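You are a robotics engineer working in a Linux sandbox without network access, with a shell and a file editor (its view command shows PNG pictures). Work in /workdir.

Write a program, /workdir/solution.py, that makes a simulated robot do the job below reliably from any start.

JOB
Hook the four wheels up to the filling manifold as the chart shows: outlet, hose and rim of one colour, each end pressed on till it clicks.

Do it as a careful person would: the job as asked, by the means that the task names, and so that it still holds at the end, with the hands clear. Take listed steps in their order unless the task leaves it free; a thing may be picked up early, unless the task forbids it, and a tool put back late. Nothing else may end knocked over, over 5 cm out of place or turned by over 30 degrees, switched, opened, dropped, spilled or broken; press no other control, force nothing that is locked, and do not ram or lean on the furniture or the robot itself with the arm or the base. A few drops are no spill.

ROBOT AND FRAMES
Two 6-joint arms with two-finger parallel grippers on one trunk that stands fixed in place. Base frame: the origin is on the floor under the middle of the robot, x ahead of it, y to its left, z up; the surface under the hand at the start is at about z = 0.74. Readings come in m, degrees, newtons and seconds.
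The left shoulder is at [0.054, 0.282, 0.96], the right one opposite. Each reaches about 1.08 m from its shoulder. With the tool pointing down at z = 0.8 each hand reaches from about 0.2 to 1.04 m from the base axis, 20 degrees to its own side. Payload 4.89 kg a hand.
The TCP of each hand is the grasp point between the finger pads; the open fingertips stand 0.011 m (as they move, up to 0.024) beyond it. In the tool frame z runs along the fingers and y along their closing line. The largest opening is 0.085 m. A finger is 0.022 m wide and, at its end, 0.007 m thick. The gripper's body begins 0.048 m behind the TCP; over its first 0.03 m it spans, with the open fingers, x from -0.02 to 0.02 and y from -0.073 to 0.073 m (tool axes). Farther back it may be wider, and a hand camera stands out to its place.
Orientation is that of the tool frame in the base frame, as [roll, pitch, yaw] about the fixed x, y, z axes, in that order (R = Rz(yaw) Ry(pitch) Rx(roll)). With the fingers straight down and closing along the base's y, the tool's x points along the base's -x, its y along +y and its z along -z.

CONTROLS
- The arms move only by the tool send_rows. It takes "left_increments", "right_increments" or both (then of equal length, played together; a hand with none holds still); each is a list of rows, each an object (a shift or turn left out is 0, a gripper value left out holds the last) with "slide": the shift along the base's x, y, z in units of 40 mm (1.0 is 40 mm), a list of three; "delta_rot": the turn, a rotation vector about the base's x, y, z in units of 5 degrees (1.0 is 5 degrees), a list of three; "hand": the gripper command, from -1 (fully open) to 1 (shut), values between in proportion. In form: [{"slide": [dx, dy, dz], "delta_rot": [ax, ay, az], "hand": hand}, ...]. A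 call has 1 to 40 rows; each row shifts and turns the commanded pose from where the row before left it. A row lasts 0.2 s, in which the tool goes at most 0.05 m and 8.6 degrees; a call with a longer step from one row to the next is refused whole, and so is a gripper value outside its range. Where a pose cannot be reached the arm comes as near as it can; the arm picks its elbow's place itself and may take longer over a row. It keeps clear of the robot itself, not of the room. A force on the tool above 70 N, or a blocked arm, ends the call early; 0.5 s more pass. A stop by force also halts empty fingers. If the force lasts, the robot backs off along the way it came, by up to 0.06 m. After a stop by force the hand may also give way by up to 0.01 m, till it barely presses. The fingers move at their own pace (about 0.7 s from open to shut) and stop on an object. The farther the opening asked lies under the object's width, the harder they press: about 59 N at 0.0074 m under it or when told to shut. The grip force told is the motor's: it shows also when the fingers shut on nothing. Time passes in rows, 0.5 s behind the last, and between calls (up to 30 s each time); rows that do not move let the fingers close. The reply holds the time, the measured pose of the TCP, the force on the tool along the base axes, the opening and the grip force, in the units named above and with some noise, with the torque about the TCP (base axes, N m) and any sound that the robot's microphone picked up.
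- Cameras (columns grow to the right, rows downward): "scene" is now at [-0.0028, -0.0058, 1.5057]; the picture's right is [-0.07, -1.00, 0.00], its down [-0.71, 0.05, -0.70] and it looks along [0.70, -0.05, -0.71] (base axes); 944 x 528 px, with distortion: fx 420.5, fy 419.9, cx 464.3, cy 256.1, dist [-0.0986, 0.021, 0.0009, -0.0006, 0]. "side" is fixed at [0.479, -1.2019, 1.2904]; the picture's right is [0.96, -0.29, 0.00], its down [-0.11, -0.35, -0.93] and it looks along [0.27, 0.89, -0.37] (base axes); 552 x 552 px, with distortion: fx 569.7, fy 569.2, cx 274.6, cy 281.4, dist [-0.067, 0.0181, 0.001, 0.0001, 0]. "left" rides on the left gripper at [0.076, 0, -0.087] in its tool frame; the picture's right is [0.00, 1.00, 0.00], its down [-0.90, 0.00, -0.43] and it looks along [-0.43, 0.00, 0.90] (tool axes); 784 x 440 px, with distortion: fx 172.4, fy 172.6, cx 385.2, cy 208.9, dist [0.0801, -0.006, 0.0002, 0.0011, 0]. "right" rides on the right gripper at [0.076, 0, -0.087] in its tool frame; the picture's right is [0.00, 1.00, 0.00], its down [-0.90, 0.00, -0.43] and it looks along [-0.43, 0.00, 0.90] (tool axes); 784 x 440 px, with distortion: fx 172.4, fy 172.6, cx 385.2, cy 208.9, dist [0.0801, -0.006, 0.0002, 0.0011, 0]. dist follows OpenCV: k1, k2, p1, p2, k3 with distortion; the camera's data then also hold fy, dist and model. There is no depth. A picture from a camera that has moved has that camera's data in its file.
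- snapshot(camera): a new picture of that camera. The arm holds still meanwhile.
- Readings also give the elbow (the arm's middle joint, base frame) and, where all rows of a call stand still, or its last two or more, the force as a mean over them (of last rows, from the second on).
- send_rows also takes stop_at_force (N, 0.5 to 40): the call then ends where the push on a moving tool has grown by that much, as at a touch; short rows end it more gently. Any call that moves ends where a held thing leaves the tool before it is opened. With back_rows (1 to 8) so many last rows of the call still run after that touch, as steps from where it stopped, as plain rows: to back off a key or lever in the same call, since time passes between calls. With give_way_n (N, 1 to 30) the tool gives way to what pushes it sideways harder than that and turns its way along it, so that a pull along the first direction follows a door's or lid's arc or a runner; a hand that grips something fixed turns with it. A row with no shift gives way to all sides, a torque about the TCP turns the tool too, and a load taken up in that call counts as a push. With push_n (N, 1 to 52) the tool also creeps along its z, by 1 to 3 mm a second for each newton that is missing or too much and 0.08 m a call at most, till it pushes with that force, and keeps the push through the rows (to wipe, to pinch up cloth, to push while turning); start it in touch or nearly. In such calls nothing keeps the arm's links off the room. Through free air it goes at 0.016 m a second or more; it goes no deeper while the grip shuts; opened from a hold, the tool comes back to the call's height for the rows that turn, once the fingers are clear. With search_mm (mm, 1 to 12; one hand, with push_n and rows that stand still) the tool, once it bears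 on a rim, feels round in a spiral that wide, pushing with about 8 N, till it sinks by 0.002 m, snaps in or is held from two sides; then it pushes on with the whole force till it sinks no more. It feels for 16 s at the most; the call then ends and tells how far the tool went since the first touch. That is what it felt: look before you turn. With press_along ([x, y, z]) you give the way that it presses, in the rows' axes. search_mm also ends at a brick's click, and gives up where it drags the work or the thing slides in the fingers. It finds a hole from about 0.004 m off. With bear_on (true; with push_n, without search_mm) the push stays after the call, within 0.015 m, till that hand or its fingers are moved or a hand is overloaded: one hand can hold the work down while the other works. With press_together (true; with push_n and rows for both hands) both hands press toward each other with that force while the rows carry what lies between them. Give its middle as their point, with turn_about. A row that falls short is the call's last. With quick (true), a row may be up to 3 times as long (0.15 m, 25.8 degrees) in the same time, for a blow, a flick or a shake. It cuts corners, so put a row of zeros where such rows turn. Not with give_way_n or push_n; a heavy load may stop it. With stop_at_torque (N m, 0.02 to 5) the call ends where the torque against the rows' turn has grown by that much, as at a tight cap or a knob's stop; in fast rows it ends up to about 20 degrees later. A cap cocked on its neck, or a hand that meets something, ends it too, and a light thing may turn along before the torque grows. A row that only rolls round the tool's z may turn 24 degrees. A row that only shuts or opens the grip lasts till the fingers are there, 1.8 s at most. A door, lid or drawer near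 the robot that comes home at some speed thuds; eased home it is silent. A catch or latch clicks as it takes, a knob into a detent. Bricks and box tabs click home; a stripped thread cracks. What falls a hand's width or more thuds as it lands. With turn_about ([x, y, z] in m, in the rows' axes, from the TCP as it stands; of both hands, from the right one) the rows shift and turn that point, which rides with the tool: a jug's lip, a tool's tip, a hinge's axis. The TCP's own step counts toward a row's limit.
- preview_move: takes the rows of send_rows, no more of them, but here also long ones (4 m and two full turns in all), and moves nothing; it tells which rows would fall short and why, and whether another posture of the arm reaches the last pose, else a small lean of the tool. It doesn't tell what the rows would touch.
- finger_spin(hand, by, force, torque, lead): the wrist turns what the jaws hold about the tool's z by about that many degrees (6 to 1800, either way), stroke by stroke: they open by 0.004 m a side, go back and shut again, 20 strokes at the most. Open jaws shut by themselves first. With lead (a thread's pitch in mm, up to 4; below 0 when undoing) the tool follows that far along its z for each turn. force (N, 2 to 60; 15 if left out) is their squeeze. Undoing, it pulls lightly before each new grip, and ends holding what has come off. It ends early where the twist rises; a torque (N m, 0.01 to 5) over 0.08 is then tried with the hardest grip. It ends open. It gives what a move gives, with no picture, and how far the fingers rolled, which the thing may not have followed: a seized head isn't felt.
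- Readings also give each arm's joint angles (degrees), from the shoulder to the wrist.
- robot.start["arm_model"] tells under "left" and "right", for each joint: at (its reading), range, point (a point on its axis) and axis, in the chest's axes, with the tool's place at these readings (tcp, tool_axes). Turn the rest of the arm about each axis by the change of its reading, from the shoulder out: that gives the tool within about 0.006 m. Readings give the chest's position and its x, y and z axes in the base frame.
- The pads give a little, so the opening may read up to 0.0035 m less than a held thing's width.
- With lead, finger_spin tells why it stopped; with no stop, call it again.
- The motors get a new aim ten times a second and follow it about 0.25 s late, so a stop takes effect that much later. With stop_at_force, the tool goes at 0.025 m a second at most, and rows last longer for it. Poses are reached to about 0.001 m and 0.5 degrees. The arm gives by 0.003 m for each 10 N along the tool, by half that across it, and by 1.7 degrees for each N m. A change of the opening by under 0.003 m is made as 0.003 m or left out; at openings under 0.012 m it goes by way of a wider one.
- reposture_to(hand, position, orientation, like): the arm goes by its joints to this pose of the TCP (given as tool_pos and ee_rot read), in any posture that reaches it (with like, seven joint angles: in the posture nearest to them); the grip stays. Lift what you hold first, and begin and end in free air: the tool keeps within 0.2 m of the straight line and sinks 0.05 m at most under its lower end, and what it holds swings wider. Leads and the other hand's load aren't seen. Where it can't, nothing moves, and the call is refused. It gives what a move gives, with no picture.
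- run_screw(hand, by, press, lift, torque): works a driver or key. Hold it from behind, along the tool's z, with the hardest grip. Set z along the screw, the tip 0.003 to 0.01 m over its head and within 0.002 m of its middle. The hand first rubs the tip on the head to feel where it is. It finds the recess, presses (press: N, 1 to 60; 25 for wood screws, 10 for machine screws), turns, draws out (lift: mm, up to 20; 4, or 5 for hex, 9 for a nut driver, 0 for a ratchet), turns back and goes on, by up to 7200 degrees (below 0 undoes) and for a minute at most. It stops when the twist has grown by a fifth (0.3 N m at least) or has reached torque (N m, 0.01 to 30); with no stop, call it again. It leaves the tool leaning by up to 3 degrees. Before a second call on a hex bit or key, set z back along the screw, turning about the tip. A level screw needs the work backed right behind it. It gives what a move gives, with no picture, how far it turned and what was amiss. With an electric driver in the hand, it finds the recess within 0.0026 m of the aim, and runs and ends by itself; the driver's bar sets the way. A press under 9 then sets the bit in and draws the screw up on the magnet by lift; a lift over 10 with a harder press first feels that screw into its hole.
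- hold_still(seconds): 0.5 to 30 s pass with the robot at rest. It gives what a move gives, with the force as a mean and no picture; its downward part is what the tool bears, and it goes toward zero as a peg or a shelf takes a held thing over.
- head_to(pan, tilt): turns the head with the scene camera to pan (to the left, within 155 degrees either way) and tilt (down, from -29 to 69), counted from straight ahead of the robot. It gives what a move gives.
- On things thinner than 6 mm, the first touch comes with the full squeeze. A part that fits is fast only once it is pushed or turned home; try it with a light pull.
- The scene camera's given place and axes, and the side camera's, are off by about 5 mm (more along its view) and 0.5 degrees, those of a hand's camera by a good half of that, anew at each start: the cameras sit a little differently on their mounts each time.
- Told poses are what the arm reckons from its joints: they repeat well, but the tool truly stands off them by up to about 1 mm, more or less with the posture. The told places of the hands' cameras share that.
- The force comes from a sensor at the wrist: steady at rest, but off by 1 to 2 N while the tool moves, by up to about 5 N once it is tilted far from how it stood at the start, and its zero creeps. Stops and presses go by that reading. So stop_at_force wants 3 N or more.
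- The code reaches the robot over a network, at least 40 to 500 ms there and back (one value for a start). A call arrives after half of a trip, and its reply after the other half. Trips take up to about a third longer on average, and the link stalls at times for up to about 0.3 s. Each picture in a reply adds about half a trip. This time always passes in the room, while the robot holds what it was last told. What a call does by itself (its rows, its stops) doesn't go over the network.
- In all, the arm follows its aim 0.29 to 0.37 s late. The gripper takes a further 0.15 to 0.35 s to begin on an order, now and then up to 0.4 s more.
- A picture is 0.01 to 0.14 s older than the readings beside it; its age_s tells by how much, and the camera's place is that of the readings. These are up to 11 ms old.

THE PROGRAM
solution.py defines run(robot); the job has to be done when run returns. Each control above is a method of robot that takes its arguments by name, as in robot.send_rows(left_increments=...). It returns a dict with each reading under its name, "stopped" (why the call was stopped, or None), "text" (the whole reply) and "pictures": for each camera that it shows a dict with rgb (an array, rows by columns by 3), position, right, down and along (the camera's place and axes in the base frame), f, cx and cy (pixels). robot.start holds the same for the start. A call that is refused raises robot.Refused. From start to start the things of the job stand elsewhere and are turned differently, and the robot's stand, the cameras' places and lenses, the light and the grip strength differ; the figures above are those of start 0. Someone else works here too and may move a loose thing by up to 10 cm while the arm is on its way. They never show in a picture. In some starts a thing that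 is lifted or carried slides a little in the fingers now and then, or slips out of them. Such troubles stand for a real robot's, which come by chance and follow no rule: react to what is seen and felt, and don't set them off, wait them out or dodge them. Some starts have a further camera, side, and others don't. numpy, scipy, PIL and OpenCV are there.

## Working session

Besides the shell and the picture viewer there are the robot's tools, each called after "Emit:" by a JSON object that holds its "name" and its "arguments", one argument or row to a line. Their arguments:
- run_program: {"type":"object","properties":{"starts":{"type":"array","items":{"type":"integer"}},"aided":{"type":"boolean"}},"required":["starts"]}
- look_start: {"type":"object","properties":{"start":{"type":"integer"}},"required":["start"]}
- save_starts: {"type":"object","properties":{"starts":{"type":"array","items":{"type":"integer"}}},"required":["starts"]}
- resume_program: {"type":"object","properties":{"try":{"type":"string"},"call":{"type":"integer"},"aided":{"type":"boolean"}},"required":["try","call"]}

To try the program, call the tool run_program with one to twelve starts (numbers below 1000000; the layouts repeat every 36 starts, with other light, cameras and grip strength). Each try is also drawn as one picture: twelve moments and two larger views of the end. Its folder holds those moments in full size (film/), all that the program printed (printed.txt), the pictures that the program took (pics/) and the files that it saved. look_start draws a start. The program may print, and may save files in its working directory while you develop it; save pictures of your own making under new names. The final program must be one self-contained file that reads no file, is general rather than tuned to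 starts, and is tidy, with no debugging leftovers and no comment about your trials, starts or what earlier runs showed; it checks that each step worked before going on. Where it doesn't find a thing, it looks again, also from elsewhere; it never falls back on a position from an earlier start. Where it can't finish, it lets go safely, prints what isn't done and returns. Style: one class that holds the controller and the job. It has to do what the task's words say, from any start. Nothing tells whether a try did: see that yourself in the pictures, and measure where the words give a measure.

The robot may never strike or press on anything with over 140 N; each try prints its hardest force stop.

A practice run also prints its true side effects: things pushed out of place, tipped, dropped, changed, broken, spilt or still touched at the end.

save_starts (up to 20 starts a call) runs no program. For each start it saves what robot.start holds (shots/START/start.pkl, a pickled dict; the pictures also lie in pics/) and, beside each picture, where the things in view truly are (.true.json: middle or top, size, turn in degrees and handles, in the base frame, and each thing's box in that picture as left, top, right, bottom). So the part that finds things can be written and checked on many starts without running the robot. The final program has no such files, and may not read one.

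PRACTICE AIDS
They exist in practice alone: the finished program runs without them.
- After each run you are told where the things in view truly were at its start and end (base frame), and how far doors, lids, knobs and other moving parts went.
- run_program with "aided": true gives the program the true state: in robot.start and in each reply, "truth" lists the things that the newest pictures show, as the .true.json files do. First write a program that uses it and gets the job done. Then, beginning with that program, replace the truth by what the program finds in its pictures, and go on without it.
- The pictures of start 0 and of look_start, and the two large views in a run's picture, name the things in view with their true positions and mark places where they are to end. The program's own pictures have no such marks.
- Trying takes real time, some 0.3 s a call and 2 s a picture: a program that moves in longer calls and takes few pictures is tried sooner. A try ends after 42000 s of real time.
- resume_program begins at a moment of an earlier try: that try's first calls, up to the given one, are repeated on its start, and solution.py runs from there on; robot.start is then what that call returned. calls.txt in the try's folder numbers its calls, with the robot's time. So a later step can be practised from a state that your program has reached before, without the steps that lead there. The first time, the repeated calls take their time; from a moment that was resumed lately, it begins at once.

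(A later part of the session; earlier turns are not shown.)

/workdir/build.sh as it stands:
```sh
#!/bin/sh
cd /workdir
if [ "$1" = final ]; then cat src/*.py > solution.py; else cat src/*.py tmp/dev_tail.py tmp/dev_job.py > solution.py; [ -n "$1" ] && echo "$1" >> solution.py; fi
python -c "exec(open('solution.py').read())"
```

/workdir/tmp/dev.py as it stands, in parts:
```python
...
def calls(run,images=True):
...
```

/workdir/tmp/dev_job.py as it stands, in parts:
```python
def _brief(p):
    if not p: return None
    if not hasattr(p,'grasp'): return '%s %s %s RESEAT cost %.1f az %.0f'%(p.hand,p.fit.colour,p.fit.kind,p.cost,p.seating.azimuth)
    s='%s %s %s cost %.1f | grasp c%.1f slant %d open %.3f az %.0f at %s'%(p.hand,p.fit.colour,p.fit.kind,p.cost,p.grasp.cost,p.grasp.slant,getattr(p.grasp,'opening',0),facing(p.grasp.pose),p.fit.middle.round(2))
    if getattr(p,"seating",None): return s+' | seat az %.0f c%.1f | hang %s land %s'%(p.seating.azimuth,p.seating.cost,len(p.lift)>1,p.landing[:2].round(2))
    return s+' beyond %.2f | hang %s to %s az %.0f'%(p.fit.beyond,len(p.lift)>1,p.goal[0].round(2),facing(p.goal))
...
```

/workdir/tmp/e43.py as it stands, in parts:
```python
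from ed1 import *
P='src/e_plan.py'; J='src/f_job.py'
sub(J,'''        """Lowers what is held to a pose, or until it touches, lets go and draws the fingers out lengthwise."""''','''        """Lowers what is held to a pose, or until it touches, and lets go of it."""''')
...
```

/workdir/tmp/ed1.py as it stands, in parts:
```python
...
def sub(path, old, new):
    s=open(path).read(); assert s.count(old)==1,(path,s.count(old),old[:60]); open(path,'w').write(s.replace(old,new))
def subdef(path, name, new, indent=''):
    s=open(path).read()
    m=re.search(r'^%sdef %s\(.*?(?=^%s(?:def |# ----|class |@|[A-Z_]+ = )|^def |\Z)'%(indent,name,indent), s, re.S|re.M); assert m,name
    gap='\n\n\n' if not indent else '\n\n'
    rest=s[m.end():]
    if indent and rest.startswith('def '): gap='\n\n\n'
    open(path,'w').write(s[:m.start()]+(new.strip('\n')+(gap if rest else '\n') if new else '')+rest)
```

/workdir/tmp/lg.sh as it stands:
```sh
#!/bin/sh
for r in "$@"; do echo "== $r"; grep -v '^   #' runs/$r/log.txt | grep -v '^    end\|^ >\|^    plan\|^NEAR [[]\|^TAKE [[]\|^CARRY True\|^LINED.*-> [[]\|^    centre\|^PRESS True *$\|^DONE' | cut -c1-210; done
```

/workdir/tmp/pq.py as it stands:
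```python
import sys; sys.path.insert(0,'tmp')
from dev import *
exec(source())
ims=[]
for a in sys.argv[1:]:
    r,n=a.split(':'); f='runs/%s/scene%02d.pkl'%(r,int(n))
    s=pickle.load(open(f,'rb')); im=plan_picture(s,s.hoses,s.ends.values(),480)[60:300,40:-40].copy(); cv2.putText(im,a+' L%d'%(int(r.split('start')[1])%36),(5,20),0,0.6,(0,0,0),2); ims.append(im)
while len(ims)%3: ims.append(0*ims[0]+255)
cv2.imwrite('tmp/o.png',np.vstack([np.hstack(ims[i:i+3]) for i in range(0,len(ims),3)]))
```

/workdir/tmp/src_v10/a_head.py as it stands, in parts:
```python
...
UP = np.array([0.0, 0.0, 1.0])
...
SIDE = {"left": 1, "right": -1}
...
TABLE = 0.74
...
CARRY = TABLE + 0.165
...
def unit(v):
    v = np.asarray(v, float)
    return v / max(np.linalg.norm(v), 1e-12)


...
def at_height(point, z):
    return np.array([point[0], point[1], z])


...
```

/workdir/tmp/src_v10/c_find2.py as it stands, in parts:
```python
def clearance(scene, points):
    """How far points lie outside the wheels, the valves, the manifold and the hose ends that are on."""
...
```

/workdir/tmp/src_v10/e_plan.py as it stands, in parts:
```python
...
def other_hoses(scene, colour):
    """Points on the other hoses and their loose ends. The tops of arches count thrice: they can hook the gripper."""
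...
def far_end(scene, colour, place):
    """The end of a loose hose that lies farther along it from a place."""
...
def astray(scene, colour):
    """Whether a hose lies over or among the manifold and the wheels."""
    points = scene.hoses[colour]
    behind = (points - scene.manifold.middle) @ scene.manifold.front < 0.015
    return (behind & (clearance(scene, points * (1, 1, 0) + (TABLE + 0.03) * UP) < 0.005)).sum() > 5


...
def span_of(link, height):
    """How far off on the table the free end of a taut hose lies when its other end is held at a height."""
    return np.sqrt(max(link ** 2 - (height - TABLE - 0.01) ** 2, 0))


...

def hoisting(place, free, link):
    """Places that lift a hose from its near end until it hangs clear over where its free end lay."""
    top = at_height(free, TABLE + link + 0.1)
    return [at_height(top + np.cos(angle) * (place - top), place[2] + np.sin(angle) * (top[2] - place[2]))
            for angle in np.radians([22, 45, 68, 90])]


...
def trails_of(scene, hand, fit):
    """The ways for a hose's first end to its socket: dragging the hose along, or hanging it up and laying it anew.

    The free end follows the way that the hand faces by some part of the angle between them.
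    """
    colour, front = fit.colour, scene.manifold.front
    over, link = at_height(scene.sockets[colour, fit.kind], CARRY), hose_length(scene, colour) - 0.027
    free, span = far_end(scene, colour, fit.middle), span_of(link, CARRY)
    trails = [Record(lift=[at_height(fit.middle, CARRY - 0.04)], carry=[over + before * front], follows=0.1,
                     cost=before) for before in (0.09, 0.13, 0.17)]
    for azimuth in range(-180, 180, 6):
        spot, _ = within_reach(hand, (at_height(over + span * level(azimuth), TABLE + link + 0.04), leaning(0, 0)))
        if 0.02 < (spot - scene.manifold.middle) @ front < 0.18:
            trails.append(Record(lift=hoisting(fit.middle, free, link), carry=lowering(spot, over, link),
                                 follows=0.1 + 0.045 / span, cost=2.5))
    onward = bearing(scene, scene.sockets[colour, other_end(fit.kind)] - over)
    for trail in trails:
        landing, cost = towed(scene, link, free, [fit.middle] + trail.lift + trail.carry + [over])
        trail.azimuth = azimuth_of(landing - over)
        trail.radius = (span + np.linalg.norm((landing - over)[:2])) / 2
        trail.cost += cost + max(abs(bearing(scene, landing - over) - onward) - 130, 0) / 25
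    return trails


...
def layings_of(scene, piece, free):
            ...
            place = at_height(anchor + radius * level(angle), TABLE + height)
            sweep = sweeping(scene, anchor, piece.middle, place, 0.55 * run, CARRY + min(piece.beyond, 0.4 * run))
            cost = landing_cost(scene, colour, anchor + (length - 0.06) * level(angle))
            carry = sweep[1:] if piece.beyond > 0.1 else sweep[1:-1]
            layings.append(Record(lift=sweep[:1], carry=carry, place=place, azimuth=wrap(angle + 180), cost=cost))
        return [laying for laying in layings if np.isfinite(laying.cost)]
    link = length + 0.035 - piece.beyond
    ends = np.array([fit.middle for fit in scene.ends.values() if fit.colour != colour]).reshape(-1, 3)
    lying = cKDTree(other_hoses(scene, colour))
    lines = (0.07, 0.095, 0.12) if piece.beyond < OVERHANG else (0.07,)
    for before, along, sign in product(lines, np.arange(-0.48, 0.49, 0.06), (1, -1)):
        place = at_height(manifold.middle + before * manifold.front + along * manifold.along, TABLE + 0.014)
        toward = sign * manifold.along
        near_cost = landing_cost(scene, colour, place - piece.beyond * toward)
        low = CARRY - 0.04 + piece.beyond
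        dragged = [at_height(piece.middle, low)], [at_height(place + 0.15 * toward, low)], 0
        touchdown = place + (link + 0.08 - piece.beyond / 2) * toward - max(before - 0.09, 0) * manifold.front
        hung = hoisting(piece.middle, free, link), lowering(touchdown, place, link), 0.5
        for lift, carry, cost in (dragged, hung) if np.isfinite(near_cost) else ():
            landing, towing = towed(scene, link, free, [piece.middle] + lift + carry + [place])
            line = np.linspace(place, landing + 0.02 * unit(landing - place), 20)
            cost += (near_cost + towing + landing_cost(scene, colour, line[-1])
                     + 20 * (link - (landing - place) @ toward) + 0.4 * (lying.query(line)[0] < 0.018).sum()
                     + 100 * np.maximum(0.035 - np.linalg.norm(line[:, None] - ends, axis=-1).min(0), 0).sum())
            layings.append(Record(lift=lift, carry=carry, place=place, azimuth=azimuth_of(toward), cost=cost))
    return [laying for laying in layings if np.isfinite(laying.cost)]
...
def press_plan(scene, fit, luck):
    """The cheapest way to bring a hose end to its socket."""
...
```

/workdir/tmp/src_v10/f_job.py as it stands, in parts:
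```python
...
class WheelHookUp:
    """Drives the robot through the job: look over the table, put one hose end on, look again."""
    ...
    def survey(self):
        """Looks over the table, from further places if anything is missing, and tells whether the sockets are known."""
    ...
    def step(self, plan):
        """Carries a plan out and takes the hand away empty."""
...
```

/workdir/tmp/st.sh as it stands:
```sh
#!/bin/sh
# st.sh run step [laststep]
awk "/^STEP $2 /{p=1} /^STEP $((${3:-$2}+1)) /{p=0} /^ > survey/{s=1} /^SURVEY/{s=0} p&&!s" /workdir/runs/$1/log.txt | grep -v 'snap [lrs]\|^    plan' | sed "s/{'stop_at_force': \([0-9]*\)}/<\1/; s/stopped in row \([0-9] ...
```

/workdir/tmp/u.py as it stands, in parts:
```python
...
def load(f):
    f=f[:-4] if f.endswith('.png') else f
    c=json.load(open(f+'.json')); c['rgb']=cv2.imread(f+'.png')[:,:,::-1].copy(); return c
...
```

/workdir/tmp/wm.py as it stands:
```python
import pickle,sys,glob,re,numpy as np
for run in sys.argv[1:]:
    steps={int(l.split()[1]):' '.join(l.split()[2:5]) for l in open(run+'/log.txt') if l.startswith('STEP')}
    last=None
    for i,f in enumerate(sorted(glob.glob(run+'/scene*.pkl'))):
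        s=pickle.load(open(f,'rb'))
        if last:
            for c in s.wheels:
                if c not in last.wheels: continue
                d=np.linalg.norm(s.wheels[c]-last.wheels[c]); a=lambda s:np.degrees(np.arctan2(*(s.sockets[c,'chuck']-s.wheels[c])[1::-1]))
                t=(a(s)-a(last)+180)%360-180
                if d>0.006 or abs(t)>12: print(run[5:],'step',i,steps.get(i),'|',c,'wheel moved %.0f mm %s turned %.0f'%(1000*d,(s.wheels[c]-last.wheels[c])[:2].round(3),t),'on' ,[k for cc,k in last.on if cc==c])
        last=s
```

```bash
cd /workdir; python3 tmp/wm.py runs/044_*; cat runs/044_*/printed.txt; for r in 61 65 71 312 64; do tmp/lg.sh 044_start$r | sed 's/SURVEY True on/S/; s/{.*//' | grep -v '^S \|^LAID\|^INCOMPLETE 8' | cut -c1-170; done
```

```text
044_start255 step 10 left green chuck | green wheel moved 12 mm [-0.012 -0.004] turned -6 on []
044_start312 step 5 right green chuck | green wheel moved 14 mm [-0.014  0.001] turned 5 on []
044_start59 step 8 left red chuck | red wheel moved 12 mm [-0.01   0.006] turned -4 on []
044_start61 step 4 right blue plug | green wheel moved 45 mm [-0.003  0.045] turned -38 on []
044_start63 step 8 left red chuck | red wheel moved 12 mm [-0.012 -0.001] turned 5 on []
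044_start65 step 6 left yellow chuck | yellow wheel moved 7 mm [-0.006  0.003] turned -4 on ['plug']
044_start65 step 7 right green chuck | green wheel moved 10 mm [-0.01  -0.001] turned -3 on []
044_start65 step 10 left red chuck | red wheel moved 8 mm [-0.008  0.001] turned 1 on []
044_start68 step 3 right blue chuck | blue wheel moved 12 mm [-0.011  0.006] turned 2 on []
044_start68 step 5 right green chuck | green wheel moved 11 mm [-0.011  0.002] turned -11 on []
044_start69 step 3 left red chuck | red wheel moved 8 mm [-0.008 -0.   ] turned -0 on []
044_start70 step 2 right blue chuck | blue wheel moved 9 mm [-0.006  0.007] turned 2 on ['plug']
044_start70 step 9 left red chuck | red wheel moved 8 mm [-0.007 -0.003] turned -7 on []
044_start71 step 2 right blue chuck | blue wheel moved 14 mm [-0.01  0.01] turned 4 on ['plug']
044_start72 step 8 left red chuck | red wheel moved 12 mm [-0.011 -0.004] turned 2 on []
== 044_start61
STEP 1 left yellow plug cost 5.3 | grasp c0.1 slant 45 open 0.036 az -92 at [0.73 0.41 0.75] | seat az 70 c0.0 | hang True land [0.7  0.22]
STEP 2 left yellow chuck cost 1.1 | grasp c0.6 slant 55 open 0.036 az -20 at [0.69 0.22 0.75] | seat az -90 c0.0 | hang False land [0.8  0.03]
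STEP 3 left green hose cost 2.6 | grasp c0.7 slant 90 open 0.036 az -89 at [0.68 0.07 0.74] beyond 0.06 | hang False to [0.7  0.49 0.78] az -90
STEP 4 right blue plug cost 7.6 | grasp c0.1 slant 45 open 0.036 az -80 at [ 0.71 -0.09  0.75] | seat az 110 c0.0 | hang True land [0.67 0.16]
STEP 5 right blue chuck cost 0.6 | grasp c0.1 slant 45 open 0.036 az -37 at [0.64 0.17 0.76] | seat az 90 c0.0 | hang False land [ 0.8  -0.02]
STEP 6 right green chuck cost 0.7 | grasp c0.6 slant 55 open 0.036 az 90 at [0.7  0.05 0.75] | seat az 100 c0.0 | hang False land [0.71 0.17]
STEP 7 left green plug cost 1.5 | grasp c0.1 slant 45 open 0.036 az -78 at [0.71 0.17 0.75] | seat az 0 c0.0 | hang False land [ 0.8 -0.2]
STEP 8 left red chuck cost 3.8 | grasp c0.1 slant 45 open 0.036 az 91 at [ 0.64 -0.2   0.75] | seat az -90 c0.0 | hang True land [ 0.68 -0.07]
STEP 9 left red plug cost 3.9 | grasp c1.0 slant 65 open 0.036 az 42 at [ 0.67 -0.07  0.75] | seat az -40 c0.0 | hang False land [0.8  0.27]
real 1811.1246922016144 cpu 172.431413907
== 044_start65
STEP 1 right blue plug cost 4.1 | grasp c1.3 slant 45 open 0.036 az -87 at [ 0.74 -0.09  0.75] | seat az -70 c0.0 | hang False land [ 0.74 -0.24]
STEP 2 right blue chuck cost 1.3 | grasp c0.7 slant 55 open 0.036 az 14 at [ 0.75 -0.24  0.76] | seat az 90 c0.0 | hang False land [ 0.8  -0.03]
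STEP 3 left yellow plug cost 6.5 | grasp c0.1 slant 45 open 0.036 az -84 at [0.7  0.4  0.75] | seat az -90 c0.0 | hang True land [ 0.71 -0.18]
STEP 4 left yellow chuck cost 1.3 | grasp c0.8 slant 45 open 0.027 az 51 at [ 0.68 -0.19  0.76] | seat az -90 c0.0 | hang False land [0.8  0.02]
PRESS False 
PRESS False 
PRESS False 
GAVE BACK
FAILED
STEP 5 left yellow hose cost 4.1 | grasp c1.2 slant 90 open 0.027 az -90 at [0.68 0.09 0.75] beyond 0.06 | hang False to [0.72 0.21 0.79] az -66
STEP 6 left yellow chuck cost 1.3 | grasp c0.3 slant 45 open 0.036 az -105 at [0.71 0.19 0.75] | seat az -90 c0.0 | hang False land [0.8  0.02]
STEP 7 right green chuck cost 0.6 | grasp c0.1 slant 45 open 0.036 az 87 at [ 0.68 -0.36  0.75] | seat az 110 c0.0 | hang False land [0.7  0.06]
STEP 8 left green plug cost 2.0 | grasp c1.0 slant 65 open 0.036 az -79 at [0.71 0.08 0.75] | seat az -10 c0.0 | hang False land [ 0.81 -0.26]
CARRY False
FAILED
STEP 9 right green plug cost 2.4 | grasp c1.0 slant 65 open 0.036 az -81 at [0.71 0.08 0.75] | seat az 0 c0.0 | hang False land [ 0.81 -0.26]
STEP 10 left red chuck cost 3.7 | grasp c0.1 slant 45 open 0.036 az 89 at [ 0.66 -0.15  0.75] | seat az -90 c0.0 | hang True land [ 0.69 -0.07]
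STEP 11 left red plug cost 2.2 | grasp c1.0 slant 65 open 0.036 az 46 at [ 0.68 -0.06  0.75] | seat az 0 c0.0 | hang False land [0.81 0.27]
CARRY False
FAILED
STEP 12 left red plug cost 2.2 | grasp c1.0 slant 65 open 0.036 az 36 at [ 0.67 -0.05  0.75] | seat az 0 c0.0 | hang False land [0.81 0.27]
real 2262.0640890598297 cpu 223.863522337
== 044_start71
STEP 1 right blue plug cost 2.1 | grasp c0.5 slant 45 open 0.036 az -97 at [ 0.71 -0.09  0.75] | seat az -70 c0.0 | hang False land [ 0.72 -0.23]
STEP 2 right blue chuck cost 1.2 | grasp c0.6 slant 55 open 0.036 az 18 at [ 0.74 -0.24  0.76] | seat az 90 c0.0 | hang False land [ 0.8  -0.03]
STEP 3 left yellow plug cost 6.4 | grasp c0.2 slant 45 open 0.036 az -90 at [0.72 0.37 0.75] | seat az -100 c0.0 | hang True land [ 0.7  -0.16]
CARRY False
FAILED
STEP 4 left yellow hose cost 3.7 | grasp c0.9 slant 90 open 0.036 az -89 at [0.71 0.33 0.74] beyond 0.06 | hang False to [0.73 0.48 0.78] az -90
STEP 5 right green chuck cost 0.7 | grasp c0.1 slant 45 open 0.036 az 86 at [ 0.67 -0.35  0.75] | seat az 90 c0.0 | hang False land [0.7  0.07]
STEP 6 left green plug cost 1.4 | grasp c0.6 slant 55 open 0.036 az -71 at [0.7  0.07 0.75] | seat az -10 c0.0 | hang False land [ 0.82 -0.28]
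PRESS False 
PRESS False 
PRESS True [('green', 'plug')]
STEP 7 right green plug RESEAT cost 1.6 az 50
RESEATED True
STEP 8 left yellow chuck cost 8.7 | grasp c1.8 slant 55 open 0.027 az 94 at [0.72 0.19 0.75] | seat az -100 c0.0 | hang True land [0.71 0.02]
STEP 9 left yellow hose cost 3.2 | grasp c0.2 slant 90 open 0.036 az -3 at [ 0.76 -0.    0.77] beyond 0.06 | hang False to [0.72 0.16 0.79] az -18
STEP 10 left yellow plug cost 2.3 | grasp c1.9 slant 55 open 0.036 az -45 at [0.68 0.16 0.75] | seat az -10 c0.0 | hang False land [0.91 0.1 ]
STEP 11 left red chuck cost 3.7 | grasp c0.1 slant 45 open 0.036 az 89 at [ 0.67 -0.07  0.75] | seat az -90 c0.0 | hang True land [ 0.68 -0.08]
STEP 12 left red plug cost 1.4 | grasp c0.6 slant 55 open 0.036 az 44 at [ 0.66 -0.09  0.75] | seat az 10 c0.0 | hang False land [0.82 0.27]
real 2241.824368953705 cpu 253.189555743
== 044_start312
STEP 1 left red hose cost 16.9 | grasp c0.2 slant 90 open 0.036 az 140 at [0.78 0.12 0.79] beyond 0.15 | hang True to [0.73 0.17 0.77] az 90
STEP 2 right blue plug cost 2.7 | grasp c0.1 slant 45 open 0.036 az -91 at [ 0.73 -0.1   0.75] | seat az -70 c0.0 | hang False land [ 0.73 -0.23]
CARRY False
FAILED
STEP 3 right blue plug cost 2.7 | grasp c0.1 slant 45 open 0.036 az -92 at [ 0.73 -0.1   0.75] | seat az -70 c0.0 | hang False land [ 0.73 -0.23]
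STEP 4 right blue chuck cost 1.1 | grasp c0.6 slant 55 open 0.036 az 16 at [ 0.74 -0.24  0.76] | seat az 90 c0.0 | hang False land [ 0.8  -0.02]
STEP 5 right green chuck cost 1.1 | grasp c0.1 slant 45 open 0.036 az 86 at [ 0.65 -0.37  0.75] | seat az 100 c0.0 | hang False land [0.68 0.06]
STEP 6 left yellow hose cost 5.6 | grasp c1.0 slant 90 open 0.036 az -82 at [0.72 0.33 0.75] beyond 0.06 | hang True to [0.68 0.48 0.77] az -90
STEP 7 left green plug cost 1.4 | grasp c0.1 slant 45 open 0.036 az -81 at [0.69 0.07 0.75] | seat az 0 c0.0 | hang False land [ 0.81 -0.27]
STEP 8 right red hose cost 4.7 | grasp c0.8 slant 90 open 0.036 az 112 at [0.68 0.24 0.75] beyond 0.09 | hang False to [ 0.71 -0.36  0.78] az 90
STEP 9 left yellow chuck cost 5.9 | grasp c0.1 slant 45 open 0.036 az 99 at [0.71 0.18 0.75] | seat az -100 c0.0 | hang True land [ 0.72 -0.05]
STEP 10 left yellow plug cost 0.3 | grasp c0.1 slant 45 open 0.036 az 16 at [ 0.7  -0.04  0.76] | seat az 0 c0.0 | hang False land [0.89 0.08]
STEP 11 left red plug cost 2.3 | grasp c0.1 slant 45 open 0.036 az -112 at [0.73 0.04 0.75] | seat az -110 c0.0 | hang False land [ 0.7  -0.29]
STEP 12 left red hose cost 5.5 | grasp c0.3 slant 90 open 0.036 az 34 at [ 0.76 -0.16  0.77] beyond 0.12 | hang False to [0.77 0.36 0.77] az -84
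STEP 13 left red chuck cost 0.6 | grasp c0.6 slant 55 open 0.036 az -84 at [0.74 0.47 0.75] | seat az -100 c0.0 | hang False land [0.8  0.08]
real 2384.4725472927094 cpu 248.919694412
== 044_start64
STEP 1 left blue plug cost 1.0 | grasp c0.8 slant 45 open 0.036 az -99 at [ 0.73 -0.02  0.75] | seat az -110 c0.0 | hang False land [ 0.7  -0.22]
STEP 2 right blue chuck cost 0.5 | grasp c0.0 slant 45 open 0.036 az 59 at [ 0.71 -0.23  0.76] | seat az 90 c0.0 | hang False land [ 0.8  -0.02]
STEP 3 right green chuck cost 0.3 | grasp c0.1 slant 45 open 0.036 az 85 at [ 0.66 -0.3   0.75] | seat az 110 c0.0 | hang False land [0.7  0.09]
STEP 4 left yellow hose cost 3.3 | grasp c0.0 slant 90 open 0.036 az -93 at [0.75 0.4  0.75] beyond 0.06 | hang True to [0.71 0.49 0.77] az -90
STEP 5 left green plug cost 4.4 | grasp c3.4 slant 65 open 0.027 az -73 at [0.72 0.09 0.75] | seat az -10 c0.0 | hang False land [ 0.81 -0.27]
STEP 6 left yellow plug cost 6.4 | grasp c0.1 slant 45 open 0.036 az -92 at [0.71 0.53 0.75] | seat az -110 c0.0 | hang True land [ 0.69 -0.16]
STEP 7 left red hose cost 3.0 | grasp c0.0 slant 90 open 0.036 az -86 at [0.63 0.26 0.75] beyond 0.06 | hang False to [0.73 0.49 0.77] az -90
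STEP 8 left yellow hose cost 4.4 | grasp c0.0 slant 90 open 0.036 az 30 at [ 0.72 -0.17  0.75] beyond 0.06 | hang False to [0.72 0.21 0.79] az -66
STEP 9 left yellow chuck cost 5.5 | grasp c4.9 slant 45 open 0.036 az -106 at [0.71 0.19 0.75] | seat az -90 c0.0 | hang False land [0.8  0.03]
STEP 10 left red chuck cost 3.8 | grasp c0.1 slant 45 open 0.036 az 85 at [0.68 0.05 0.75] | seat az -90 c0.0 | hang True land [ 0.68 -0.06]
STEP 11 left red plug cost 1.4 | grasp c0.1 slant 45 open 0.036 az 56 at [ 0.67 -0.06  0.75] | seat az 0 c0.0 | hang False land [0.8  0.28]
real 2076.2974972724915 cpu 187.98180466
```

```bash
cd /workdir && tmp/st.sh 044_start61 4 | grep -v '   end \|INCOMPL\|SURVEY' | head -40; python3 - <<'E'
import sys; sys.path.insert(0,'tmp')
from dev import *
for n in range(1,11):
    s=pickle.load(open('runs/044_start61/scene%02d.pkl'%n,'rb')); print(n,s.wheels['green'],s.sockets['green','chuck'])
E
python3 tmp/pq.py 044_start61:4 044_start61:5 044_start61:7 040_start58:11 040_start58:12
```

```text
STEP 4 right blue plug cost 7.6 | grasp c0.1 slant 45 open 0.036 az -80 at [ 0.71 -0.09  0.75] | seat az 110 c0.0 | hang True land [0.67 0.16]
 > put_on
 > take
   #126 r t452 30  [0.7157, -0.1026, 1.0196] F [-0.3, 0.6, 0.1] w 0.0357  
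   #127 r t461 7 <6 [0.7156, -0.1029, 0.8218] F [-0.7, 1.0, 0.3] w 0.0357  
   #128 r t464 2 <6 [0.7156, -0.104, 0.7876] F [-0.9, 0.5, 0.5] w 0.0357  
NEAR [ 0.7132 -0.0947  0.7492] [-0.19  0.98 -0.  ] m0.07 [-0.7 -0.3  0. ]
   #130 r t466 8 <7 [0.7147, -0.1035, 0.7661] F [-0.7, 0.9, 0.0] w 0.0357  
   #131 r t468 1  [0.7147, -0.1035, 0.7661] F [-0.4, 0.7, 0.4] w 0.018  
TAKE [-0.0056  0.      0.0183] [ 0.71 -0.    0.71] m0.00 0.018
 > carry
   #132 r t491 28 <5 [0.787, -0.4324, 1.1308] F [-0.3, -0.2, -1.0] w 0.018  
   #133 r t520 40 <5 [0.6651, 0.1251, 1.0384] F [-0.5, 0.0, -0.3] w 0.018  
   #134 r t528 12 <5 [0.7762, -0.0015, 0.9682] F [-1.1, 0.0, -0.3] w 0.018  
CARRY True
 > line_up
   #135 r t532 8 <7 [0.806, -0.0406, 0.9046] F [-0.6, 0.6, -0.8] w 0.018  
LINED [-0.0056  0.      0.0183] [ 0.71 -0.    0.71] m0.00 -> [-0.0059  0.      0.018 ] [ 0.71 -0.    0.71] m0.00 socket [ 0.8001 -0.0241  0.808 ]
    centre [ 0.8002 -0.0247  0.8896] None
 > press_on
   #137 r t534 3  [0.8058, -0.04, 0.8811] F [-0.6, 0.4, -0.3] w 0.018  
   #138 r t536 2 <5 [0.8063, -0.0402, 0.8561] F [-0.6, 0.6, -0.1] w 0.018  
   #139 r t538 3  [0.8064, -0.0402, 0.8563] F [-0.4, 0.8, -0.1] w 0.018  
   #140 r t540 10 <8 [0.806, -0.0402, 0.848] F [-0.2, 0.8, -0.1] w 0.018 STOP 8 
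   #141 r t541 4  [0.8061, -0.0404, 0.848] F [-1.9, 0.1, 6.0] w 0.018  
   #142 r t543 4  [0.8061, -0.0404, 0.848] F [-2.9, -2.0, 10.0] w 0.018  
   #143 r t545 4  [0.8056, -0.0408, 0.8437] F [-0.9, -0.3, 7.6] w 0.018  
   #144 r t546 4  [0.8055, -0.041, 0.8435] F [-1.4, 0.3, 12.7] w 0.018  
   #145 r t548 4  [0.8056, -0.0412, 0.8428] F [-2.4, -0.1, 17.6] w 0.018  
   #146 r t550 4  [0.8056, -0.0413, 0.8426] F [-3.8, -0.1, 23.1] w 0.018  
   #147 r t551 4  [0.8056, -0.0416, 0.8414] F [-1.9, 0.6, 27.2] w 0.018  
   #148 r t553 4  [0.8056, -0.0418, 0.8412] F [-3.2, 0.7, 32.9] w 0.018  
   #149 r t554 4  [0.8054, -0.0413, 0.8368] F [-0.2, 1.8, 30.1] w 0.018  ['heard: snap']
   #150 r t557 7  [0.8054, -0.0409, 0.8373] F [5.4, 2.1, -1.7] w 0.018  
   #151 r t558 4  [0.8055, -0.0408, 0.8374] F [2.3, 1.2, -1.8] w 0.018  
   #152 r t560 4  [0.8055, -0.0408, 0.8374] F [2.0, 1.0, 0.9] w 0.018  
PRESS True 
 > leave
   #153 r t562 1  [0.8046, -0.0411, 0.8362] F [-0.6, 0.6, 0.3] w 0.0315  
   #154 r t567 6 <8 [0.829, -0.1067, 0.9157] F [-0.8, 1.0, -0.2] w 0.0315  
1 [ 0.8315 -0.2687  0.782 ] [ 0.7983 -0.268   0.818 ]
2 [ 0.8316 -0.2688  0.782 ] [ 0.7983 -0.268   0.818 ]
3 [ 0.8315 -0.2688  0.782 ] [ 0.7981 -0.2677  0.818 ]
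4 [ 0.8317 -0.2689  0.782 ] [ 0.7982 -0.2676  0.818 ]
5 [ 0.8291 -0.2239  0.782 ] [ 0.8042 -0.2027  0.818 ]
6 [ 0.8293 -0.2241  0.782 ] [ 0.8046 -0.2027  0.818 ]
7 [ 0.8252 -0.2226  0.782 ] [ 0.8006 -0.201   0.818 ]
8 [ 0.8247 -0.2221  0.782 ] [ 0.8003 -0.2013  0.818 ]
9 [ 0.8246 -0.2222  0.782 ] [ 0.8002 -0.2009  0.818 ]
10 [ 0.8246 -0.2221  0.782 ] [ 0.8    -0.2008  0.818 ]
```

View /workdir/tmp/o.png

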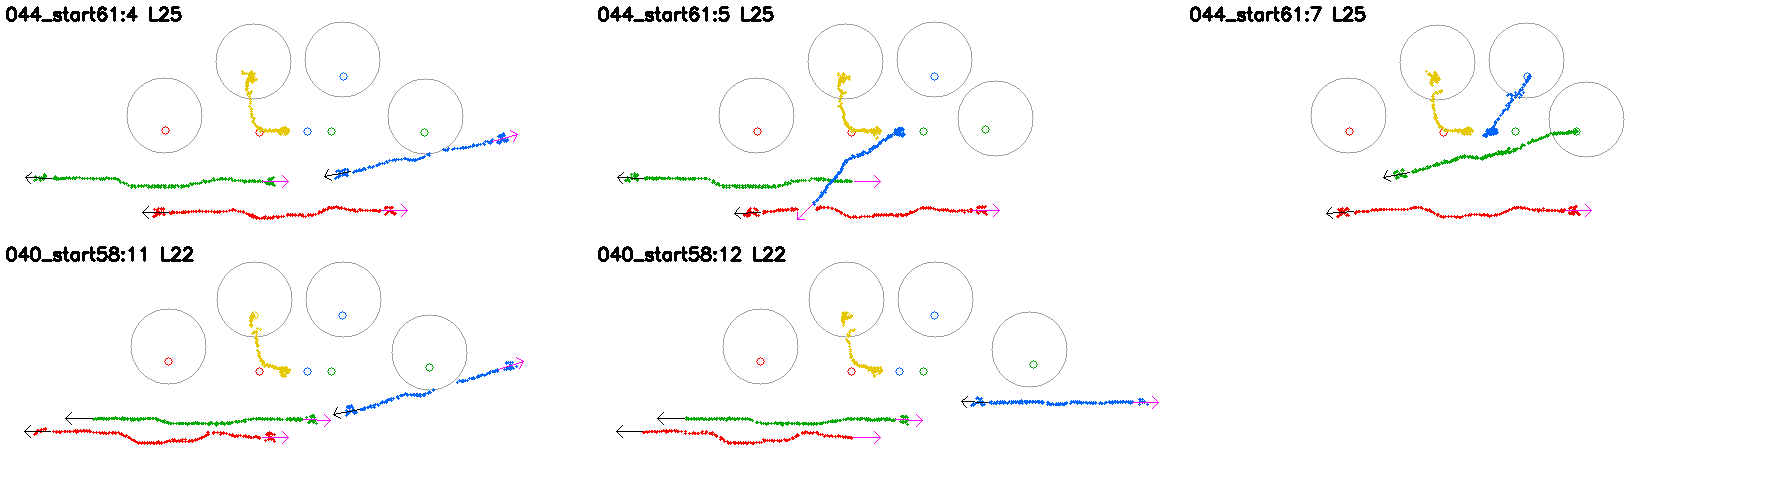

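```bash
cd /workdir && PYTHONPATH=tmp python3 - <<'E'
from ed1 import *
subdef('src/e_plan.py','hoisting','''def hoisting(scene, place, free, link):
    """Places that lift a hose from its near end until it hangs clear over where its free end lay.

    A hose that lies against a tyre is first swung out from under its bulge.
    """
    top = at_height(free, TABLE + link + 0.1)
    starts = place + np.outer((0, 0.04, -0.04, 0.08, -0.08), unit(np.cross(UP, free - place)))
    start = next((start for start in starts if clearance(scene, np.linspace(start, free, 20)[:16]).min() > 0.01), place)
    return [at_height(top + np.cos(angle) * (start - top), start[2] + np.sin(angle) * (top[2] - start[2]))
            for angle in np.radians([8, 25, 45, 68, 90])]
''','')
sub('src/e_plan.py','hoisting(fit.middle, free, link), carry','hoist, carry')
sub('src/e_plan.py','''    free, span = far_end(scene, colour, fit.middle), span_of(link, CARRY)
''','''    free, span = far_end(scene, colour, fit.middle), span_of(link, CARRY)
    hoist = hoisting(scene, fit.middle, free, link)
''')
sub('src/e_plan.py','hung = hoisting(piece.middle, free, link), lowering','hung = hoist, lowering')
sub('src/e_plan.py','''    lying = cKDTree(other_hoses(scene, colour))
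''','''    lying, hoist = cKDTree(other_hoses(scene, colour)), hoisting(scene, piece.middle, free, link)
''')
E
cat tmp/mk.sh; sed -n 1,26p src/c_find2.py; ls -t tmp/x*.py tmp/exp*.py 2>/dev/null | head -3
```

```text
#!/bin/sh
# mk.sh experiment scene.pkl
cd /workdir; ./build.sh; python -c "print('SCENE=',open('$2','rb').read())" >> solution.py; cat $1 >> solution.py


def clearance(scene, points):
    """How far points lie outside the wheels, the valves, the manifold and the hose ends that are on."""
    def outside(sideways, top):
        above = points[..., 2] - top
        return np.hypot(np.maximum(sideways, 0), np.maximum(above, 0)) + np.minimum(np.maximum(sideways, above), 0)

    def post(place, radius, top):
        return outside(np.hypot(points[..., 0] - place[0], points[..., 1] - place[1]) - radius, top)

    manifold = scene.manifold
    along = np.abs((points - manifold.middle) @ manifold.along)
    before = (points - manifold.middle) @ manifold.front
    gaps = [outside(np.maximum(along - 0.102, np.abs(before) - 0.018), TABLE + 0.04),
            outside(np.maximum(along - 0.117, np.abs(before) - 0.026), TABLE + 0.007),
            outside(np.maximum(along - 0.008, np.abs(before + 0.033) - 0.033), TABLE + 0.032)]
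    for colour in PAINT:
        gaps += [post(scene.wheels[colour], TYRE_RADIUS, TYRE_TOP),
                 post(scene.sockets[colour, "chuck"], 0.0065, VALVE_TOP),
                 post(scene.sockets[colour, "plug"], 0.012, OUTLET_TOP)]
    for colour, kind in scene.on:
        gaps.append(post(scene.sockets[colour, kind], 0.0105, FITTING[kind].seated + 0.035))
    return np.min(gaps, 0)


tmp/exp2.py
tmp/exp1.py
```

```bash
cd /workdir && cat tmp/exp2.py | head -30; cat > tmp/exp3.py <<'E'

def run(robot):
    import pickle
    r=robot.send_rows(left_increments=[{}],right_increments=[{}])
    pics={h:robot.snapshot(camera=h)['pictures'][h] for h in SIDE}
    class R:
        start=dict(r,pictures=pics); Refused=robot.Refused
        send_rows=staticmethod(robot.send_rows); snapshot=staticmethod(robot.snapshot)
    j=WheelHookUp(R); j.scene=pickle.loads(SCENE); j.pressed={e:Record(snapped=True,azimuth=0) for e in j.scene.on}
    j.survey(); print(j.scene.wheels['green'])
    p=press_plan(j.scene,j.scene.ends['blue','plug'],lambda:0); print(_brief(p),[q[0].round(3) for q in p.lift])
    j.step(p); j.survey(); print(j.scene.wheels['green'],j.scene.on)
E
tmp/mk.sh tmp/exp3.py runs/044_start61/scene04.pkl
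```

```text
def run(robot):
    global _logf
    np.set_printoptions(precision=3, suppress=True, linewidth=200)
    _logf = open('log.txt', 'w'); robot=_Proxy(robot)
    j=WheelHookUp.__new__(WheelHookUp); j.robot=robot; j.reading=robot.start; j.snaps=0
    s=j.scene=_pk.loads(SCENE); j.pressed={e:Record(snapped=True) for e in s.on}; j.setbacks=Counter()
    snap=lambda: (robot.snapshot(camera='right'),robot.snapshot(camera='scene'))
    p=_pk.loads(PLAN)
    j.carry(p,lifted_off(p.grasp)); snap()
    j.retrace(p); snap()
    j.withdraw('right'); snap()
```

Emit:
{"name": "resume_program", "arguments": {
  "try": "044_start61",
  "call": 125
}}

```text
start 61: the program ran to its end; ended at 632 s after 59 calls; force stops 0; side effects: none; picture: runs/045_start61/film.png
truly, at the start (base frame, m): red filling hose middle [0.633, 0.043, 0.744]; red hose plug middle [0.632, 0.292, 0.749], turned -173.0 degrees; red valve chuck middle [0.636, -0.199, 0.749], turned -176.0 degrees; green filling hose middle [0.689, -0.126, 0.744]; green hose plug middle [0.683, 0.123, 0.749], turned -172.0 degrees; green valve chuck middle [0.695, -0.367, 0.749], turned -175.0 degrees; yellow filling hose middle [0.727, 0.238, 0.745]; yellow hose plug middle [0.732, 0.417, 0.749], turned -174.0 degrees; yellow valve chuck middle [0.719, 0.066, 0.749], turned -178.0 degrees; blue filling hose middle [0.752, -0.263, 0.745]; blue hose plug middle [0.712, -0.088, 0.749], turned -163.0 degrees; blue valve chuck middle [0.787, -0.431, 0.749], turned -151.0 degrees; red-rimmed wheel middle [0.836, 0.273, 0.779], turned -88.0 degrees; green-rimmed wheel middle [0.832, -0.269, 0.78], turned -92.0 degrees
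truly, at the end (base frame, m): red filling hose middle [0.635, 0.043, 0.744]; red hose plug middle [0.632, 0.291, 0.749], turned -176.0 degrees; red valve chuck middle [0.636, -0.199, 0.749], turned -179.0 degrees; green filling hose middle [0.698, 0.289, 0.744]; green hose plug middle [0.706, 0.537, 0.749], turned 179.0 degrees; green valve chuck middle [0.697, 0.048, 0.749], turned 179.0 degrees; yellow filling hose middle [0.851, 0.079, 0.915]; yellow hose plug middle [0.8, 0.025, 0.822], turned 69.0 degrees; yellow valve chuck middle [0.913, 0.093, 0.83], turned 46.0 degrees; blue filling hose middle [0.724, 0.072, 0.849]; blue hose plug middle [0.8, -0.025, 0.822], turned 109.0 degrees; blue valve chuck middle [0.638, 0.171, 0.757], turned -149.0 degrees
[ 0.83139963 -0.26868358  0.782     ]
right blue plug cost 6.2 | grasp c0.1 slant 45 open 0.036 az -80 at [ 0.71 -0.09  0.75] | seat az 110 c0.0 | hang True land [0.67 0.16] [array([ 0.675, -0.101,  0.818]), array([ 0.684, -0.129,  0.921]), array([ 0.707, -0.195,  1.025]), array([ 0.744, -0.307,  1.105]), array([ 0.787, -0.432,  1.131])]
[ 0.82315103 -0.22273327  0.782     ] {('blue', 'plug'), ('yellow', 'plug'), ('yellow', 'chuck')}
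```

```bash
cd /workdir && python3 - <<'E'
import sys; sys.path.insert(0,'tmp')
from dev import *
C=calls('runs/044_start61',images=False)
seq=[(i,n,kw) for i,(n,kw,r) in enumerate(C) if 126<=i<=133 and n=='send_rows']
open('solution.py','w').write('''import numpy as np
SEQ=%r
def run(robot):
    for i,n,kw in SEQ:
        keys=[k for k in kw if 'incr' in k]; h=keys[0].split('_')[0]; N=len(kw[keys[0]])
        P=40 if i<132 else 5
        for f in range(0,N,P):
            r=robot.send_rows(**{k:(v[f:f+P] if k in keys else v) for k,v in kw.items()})
            print(i,f,r[h+'_tool_pos'],r[h+'_force'],r['stopped'])
            if i>130: robot.snapshot(camera='scene'); robot.snapshot(camera=h)
'''%(seq,))
E
```

```text
(no output)
```

Emit:
{"name": "resume_program", "arguments": {
  "try": "044_start61",
  "call": 125
}}

```text
start 61: the program ran to its end; ended at 528 s after 49 calls; force stops 0; side effects: fh blue hose plug is still touched; picture: runs/046_start61/film.png
truly, at the start (base frame, m): red filling hose middle [0.633, 0.043, 0.744]; red hose plug middle [0.632, 0.292, 0.749], turned -173.0 degrees; red valve chuck middle [0.636, -0.199, 0.749], turned -176.0 degrees; green filling hose middle [0.689, -0.126, 0.744]; green hose plug middle [0.683, 0.123, 0.749], turned -172.0 degrees; green valve chuck middle [0.695, -0.367, 0.749], turned -175.0 degrees; yellow filling hose middle [0.727, 0.238, 0.745]; yellow hose plug middle [0.732, 0.417, 0.749], turned -174.0 degrees; yellow valve chuck middle [0.719, 0.066, 0.749], turned -178.0 degrees; blue filling hose middle [0.752, -0.263, 0.745]; blue hose plug middle [0.712, -0.088, 0.749], turned -163.0 degrees; blue valve chuck middle [0.787, -0.431, 0.749], turned -151.0 degrees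; red-rimmed wheel middle [0.836, 0.273, 0.779], turned -88.0 degrees; green-rimmed wheel middle [0.832, -0.269, 0.78], turned -92.0 degrees
truly, at the end (base frame, m): red filling hose middle [0.633, 0.043, 0.744]; red hose plug middle [0.632, 0.292, 0.749], turned -179.0 degrees; red valve chuck middle [0.636, -0.199, 0.749], turned -179.0 degrees; green filling hose middle [0.698, 0.289, 0.744]; green hose plug middle [0.706, 0.537, 0.749], turned 179.0 degrees; green valve chuck middle [0.697, 0.048, 0.749], turned 179.0 degrees; yellow filling hose middle [0.851, 0.079, 0.915]; yellow hose plug middle [0.8, 0.025, 0.822], turned 69.0 degrees; yellow valve chuck middle [0.913, 0.093, 0.83], turned 46.0 degrees; blue filling hose middle [0.628, 0.199, 0.929]; blue hose plug middle [0.663, 0.129, 1.015], turned 109.0 degrees; blue valve chuck middle [0.622, 0.204, 0.762], turned 125.0 degrees; red-rimmed wheel middle [0.836, 0.273, 0.779], turned -88.0 degrees; yellow-rimmed wheel middle [0.947, 0.088, 0.779], turned -97.0 degrees
126 0 [0.7154, -0.1026, 1.0199] [-0.8, 0.8, 0.1] None
127 0 [0.7157, -0.103, 0.8216] [-0.7, 0.7, 0.3] None
128 0 [0.7157, -0.1036, 0.7878] [-0.5, 0.6, 0.1] None
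130 0 [0.715, -0.1036, 0.7664] [-0.4, 0.9, 0.4] None
131 0 [0.715, -0.1036, 0.7664] [-0.2, 1.0, 0.5] None
132 0 [0.716, -0.1062, 0.8326] [-0.1, -1.0, -1.7] None
132 5 [0.7179, -0.1114, 0.8762] [0.1, -0.8, -2.7] None
132 10 [0.7248, -0.1443, 0.9523] [-0.4, 0.0, -0.5] None
132 15 [0.7444, -0.2352, 1.0564] [-0.2, -0.4, -0.8] None
132 20 [0.773, -0.3678, 1.118] [-0.4, 0.1, -0.8] None
132 25 [0.7872, -0.4328, 1.1312] [-0.3, 0.0, -0.7] None
133 0 [0.7644, -0.3478, 1.1313] [-0.2, -0.3, -0.6] None
133 5 [0.7424, -0.263, 1.1308] [-0.6, -0.3, -0.7] None
133 10 [0.72, -0.1788, 1.1311] [-0.9, -0.4, -1.1] None
133 15 [0.6969, -0.0948, 1.1308] [-0.6, -0.3, -0.6] None
133 20 [0.6744, -0.0095, 1.1309] [-0.5, -0.5, -1.0] None
133 25 [0.6523, 0.0746, 1.1306] [-0.5, -0.6, -0.8] None
133 30 [0.6433, 0.1293, 1.1008] [-0.6, -0.5, -0.7] None
133 35 [0.6651, 0.1247, 1.0382] [-1.0, 0.3, -0.4] None
```

```bash
cd /workdir && python3 -c "
import cv2,numpy as np,glob
S=sorted(glob.glob('runs/046_start61/pics/*scene.png'))[-15:]
sc=[cv2.resize(cv2.imread(f)[120:340,430:730],(400,293)) for f in S[:12]]
cv2.imwrite('tmp/o.png',np.vstack([np.hstack(sc[i:i+4]) for i in (0,4,8)]))
"
```

```text
(no output)
```

View /workdir/tmp/o.png

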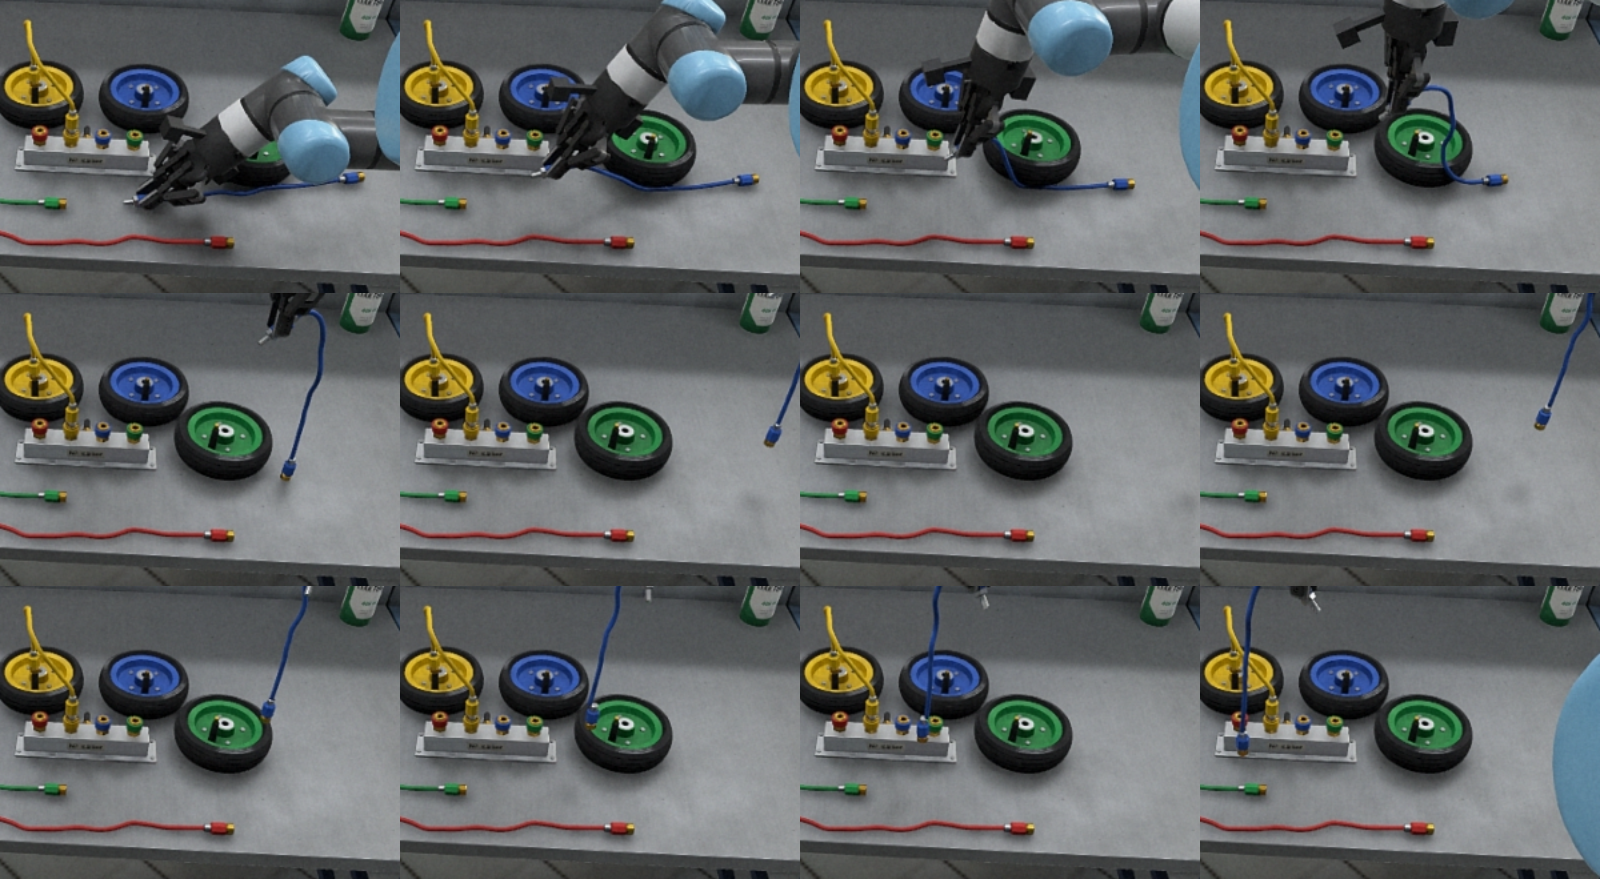

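```bash
cd /workdir && PYTHONPATH=tmp python3 - <<'E'
from ed1 import *
subdef('src/e_plan.py','hoisting','''def hoisting(scene, fit, free, link):
    """Places that lift a hose, taut, from where it is gripped until it hangs clear over where its free end lay.

    One that may be pinched under a tyre is lifted slack, so that it peels out instead of towing the wheel.
    """
    place, top = fit.middle, at_height(free, TABLE + link + 0.1)
    if not astray(scene, fit.colour) and clearance(scene, np.linspace(place, free, 20)).min() < 0:
        return [place + 0.45 * (top - place) + 0.06 * scene.manifold.front, top]
    return [at_height(top + np.cos(angle) * (place - top), place[2] + np.sin(angle) * (top[2] - place[2]))
            for angle in np.radians([22, 45, 68, 90])]
''','')
sub('src/e_plan.py','hoisting(scene, fit.middle, free, link)','hoisting(scene, fit, free, link)')
sub('src/e_plan.py','hoisting(scene, piece.middle, free, link)','hoisting(scene, piece, free, link)')
E
tmp/mk.sh tmp/exp3.py runs/044_start61/scene04.pkl
```

```text
(no output)
```

Emit:
{"name": "resume_program", "arguments": {
  "try": "044_start61",
  "call": 125
}}

```text
start 61: the program ran to its end; ended at 631 s after 61 calls; force stops 0; side effects: none; picture: runs/047_start61/film.png
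truly, at the start (base frame, m): red filling hose middle [0.633, 0.043, 0.744]; red hose plug middle [0.632, 0.292, 0.749], turned -173.0 degrees; red valve chuck middle [0.636, -0.199, 0.749], turned -176.0 degrees; green filling hose middle [0.689, -0.126, 0.744]; green hose plug middle [0.683, 0.123, 0.749], turned -172.0 degrees; green valve chuck middle [0.695, -0.367, 0.749], turned -175.0 degrees; yellow filling hose middle [0.727, 0.238, 0.745]; yellow hose plug middle [0.732, 0.417, 0.749], turned -174.0 degrees; yellow valve chuck middle [0.719, 0.066, 0.749], turned -178.0 degrees; blue filling hose middle [0.752, -0.263, 0.745]; blue hose plug middle [0.712, -0.088, 0.749], turned -163.0 degrees; blue valve chuck middle [0.787, -0.431, 0.749], turned -151.0 degrees; red-rimmed wheel middle [0.836, 0.273, 0.779], turned -88.0 degrees; green-rimmed wheel middle [0.832, -0.269, 0.78], turned -92.0 degrees
truly, at the end (base frame, m): red filling hose middle [0.634, 0.043, 0.744]; red hose plug middle [0.632, 0.292, 0.749], turned -178.0 degrees; red valve chuck middle [0.636, -0.199, 0.749], turned -179.0 degrees; green filling hose middle [0.698, 0.289, 0.744]; green hose plug middle [0.706, 0.537, 0.749], turned 179.0 degrees; green valve chuck middle [0.697, 0.048, 0.749], turned 179.0 degrees; yellow filling hose middle [0.851, 0.079, 0.915]; yellow hose plug middle [0.8, 0.025, 0.822], turned 69.0 degrees; yellow valve chuck middle [0.913, 0.093, 0.83], turned 46.0 degrees; blue filling hose middle [0.727, 0.075, 0.851]; blue hose plug middle [0.8, -0.025, 0.822], turned 110.0 degrees; blue valve chuck middle [0.636, 0.173, 0.759], turned -174.0 degrees
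[ 0.83147246 -0.26861799  0.782     ]
right blue plug cost 7.3 | grasp c0.1 slant 45 open 0.036 az -79 at [ 0.71 -0.09  0.75] | seat az 110 c0.0 | hang True land [0.67 0.16] [array([ 0.686, -0.243,  0.931]), array([ 0.787, -0.432,  1.131])]
[ 0.82969325 -0.26669365  0.782     ] {('blue', 'plug'), ('yellow', 'chuck'), ('yellow', 'plug')}
```

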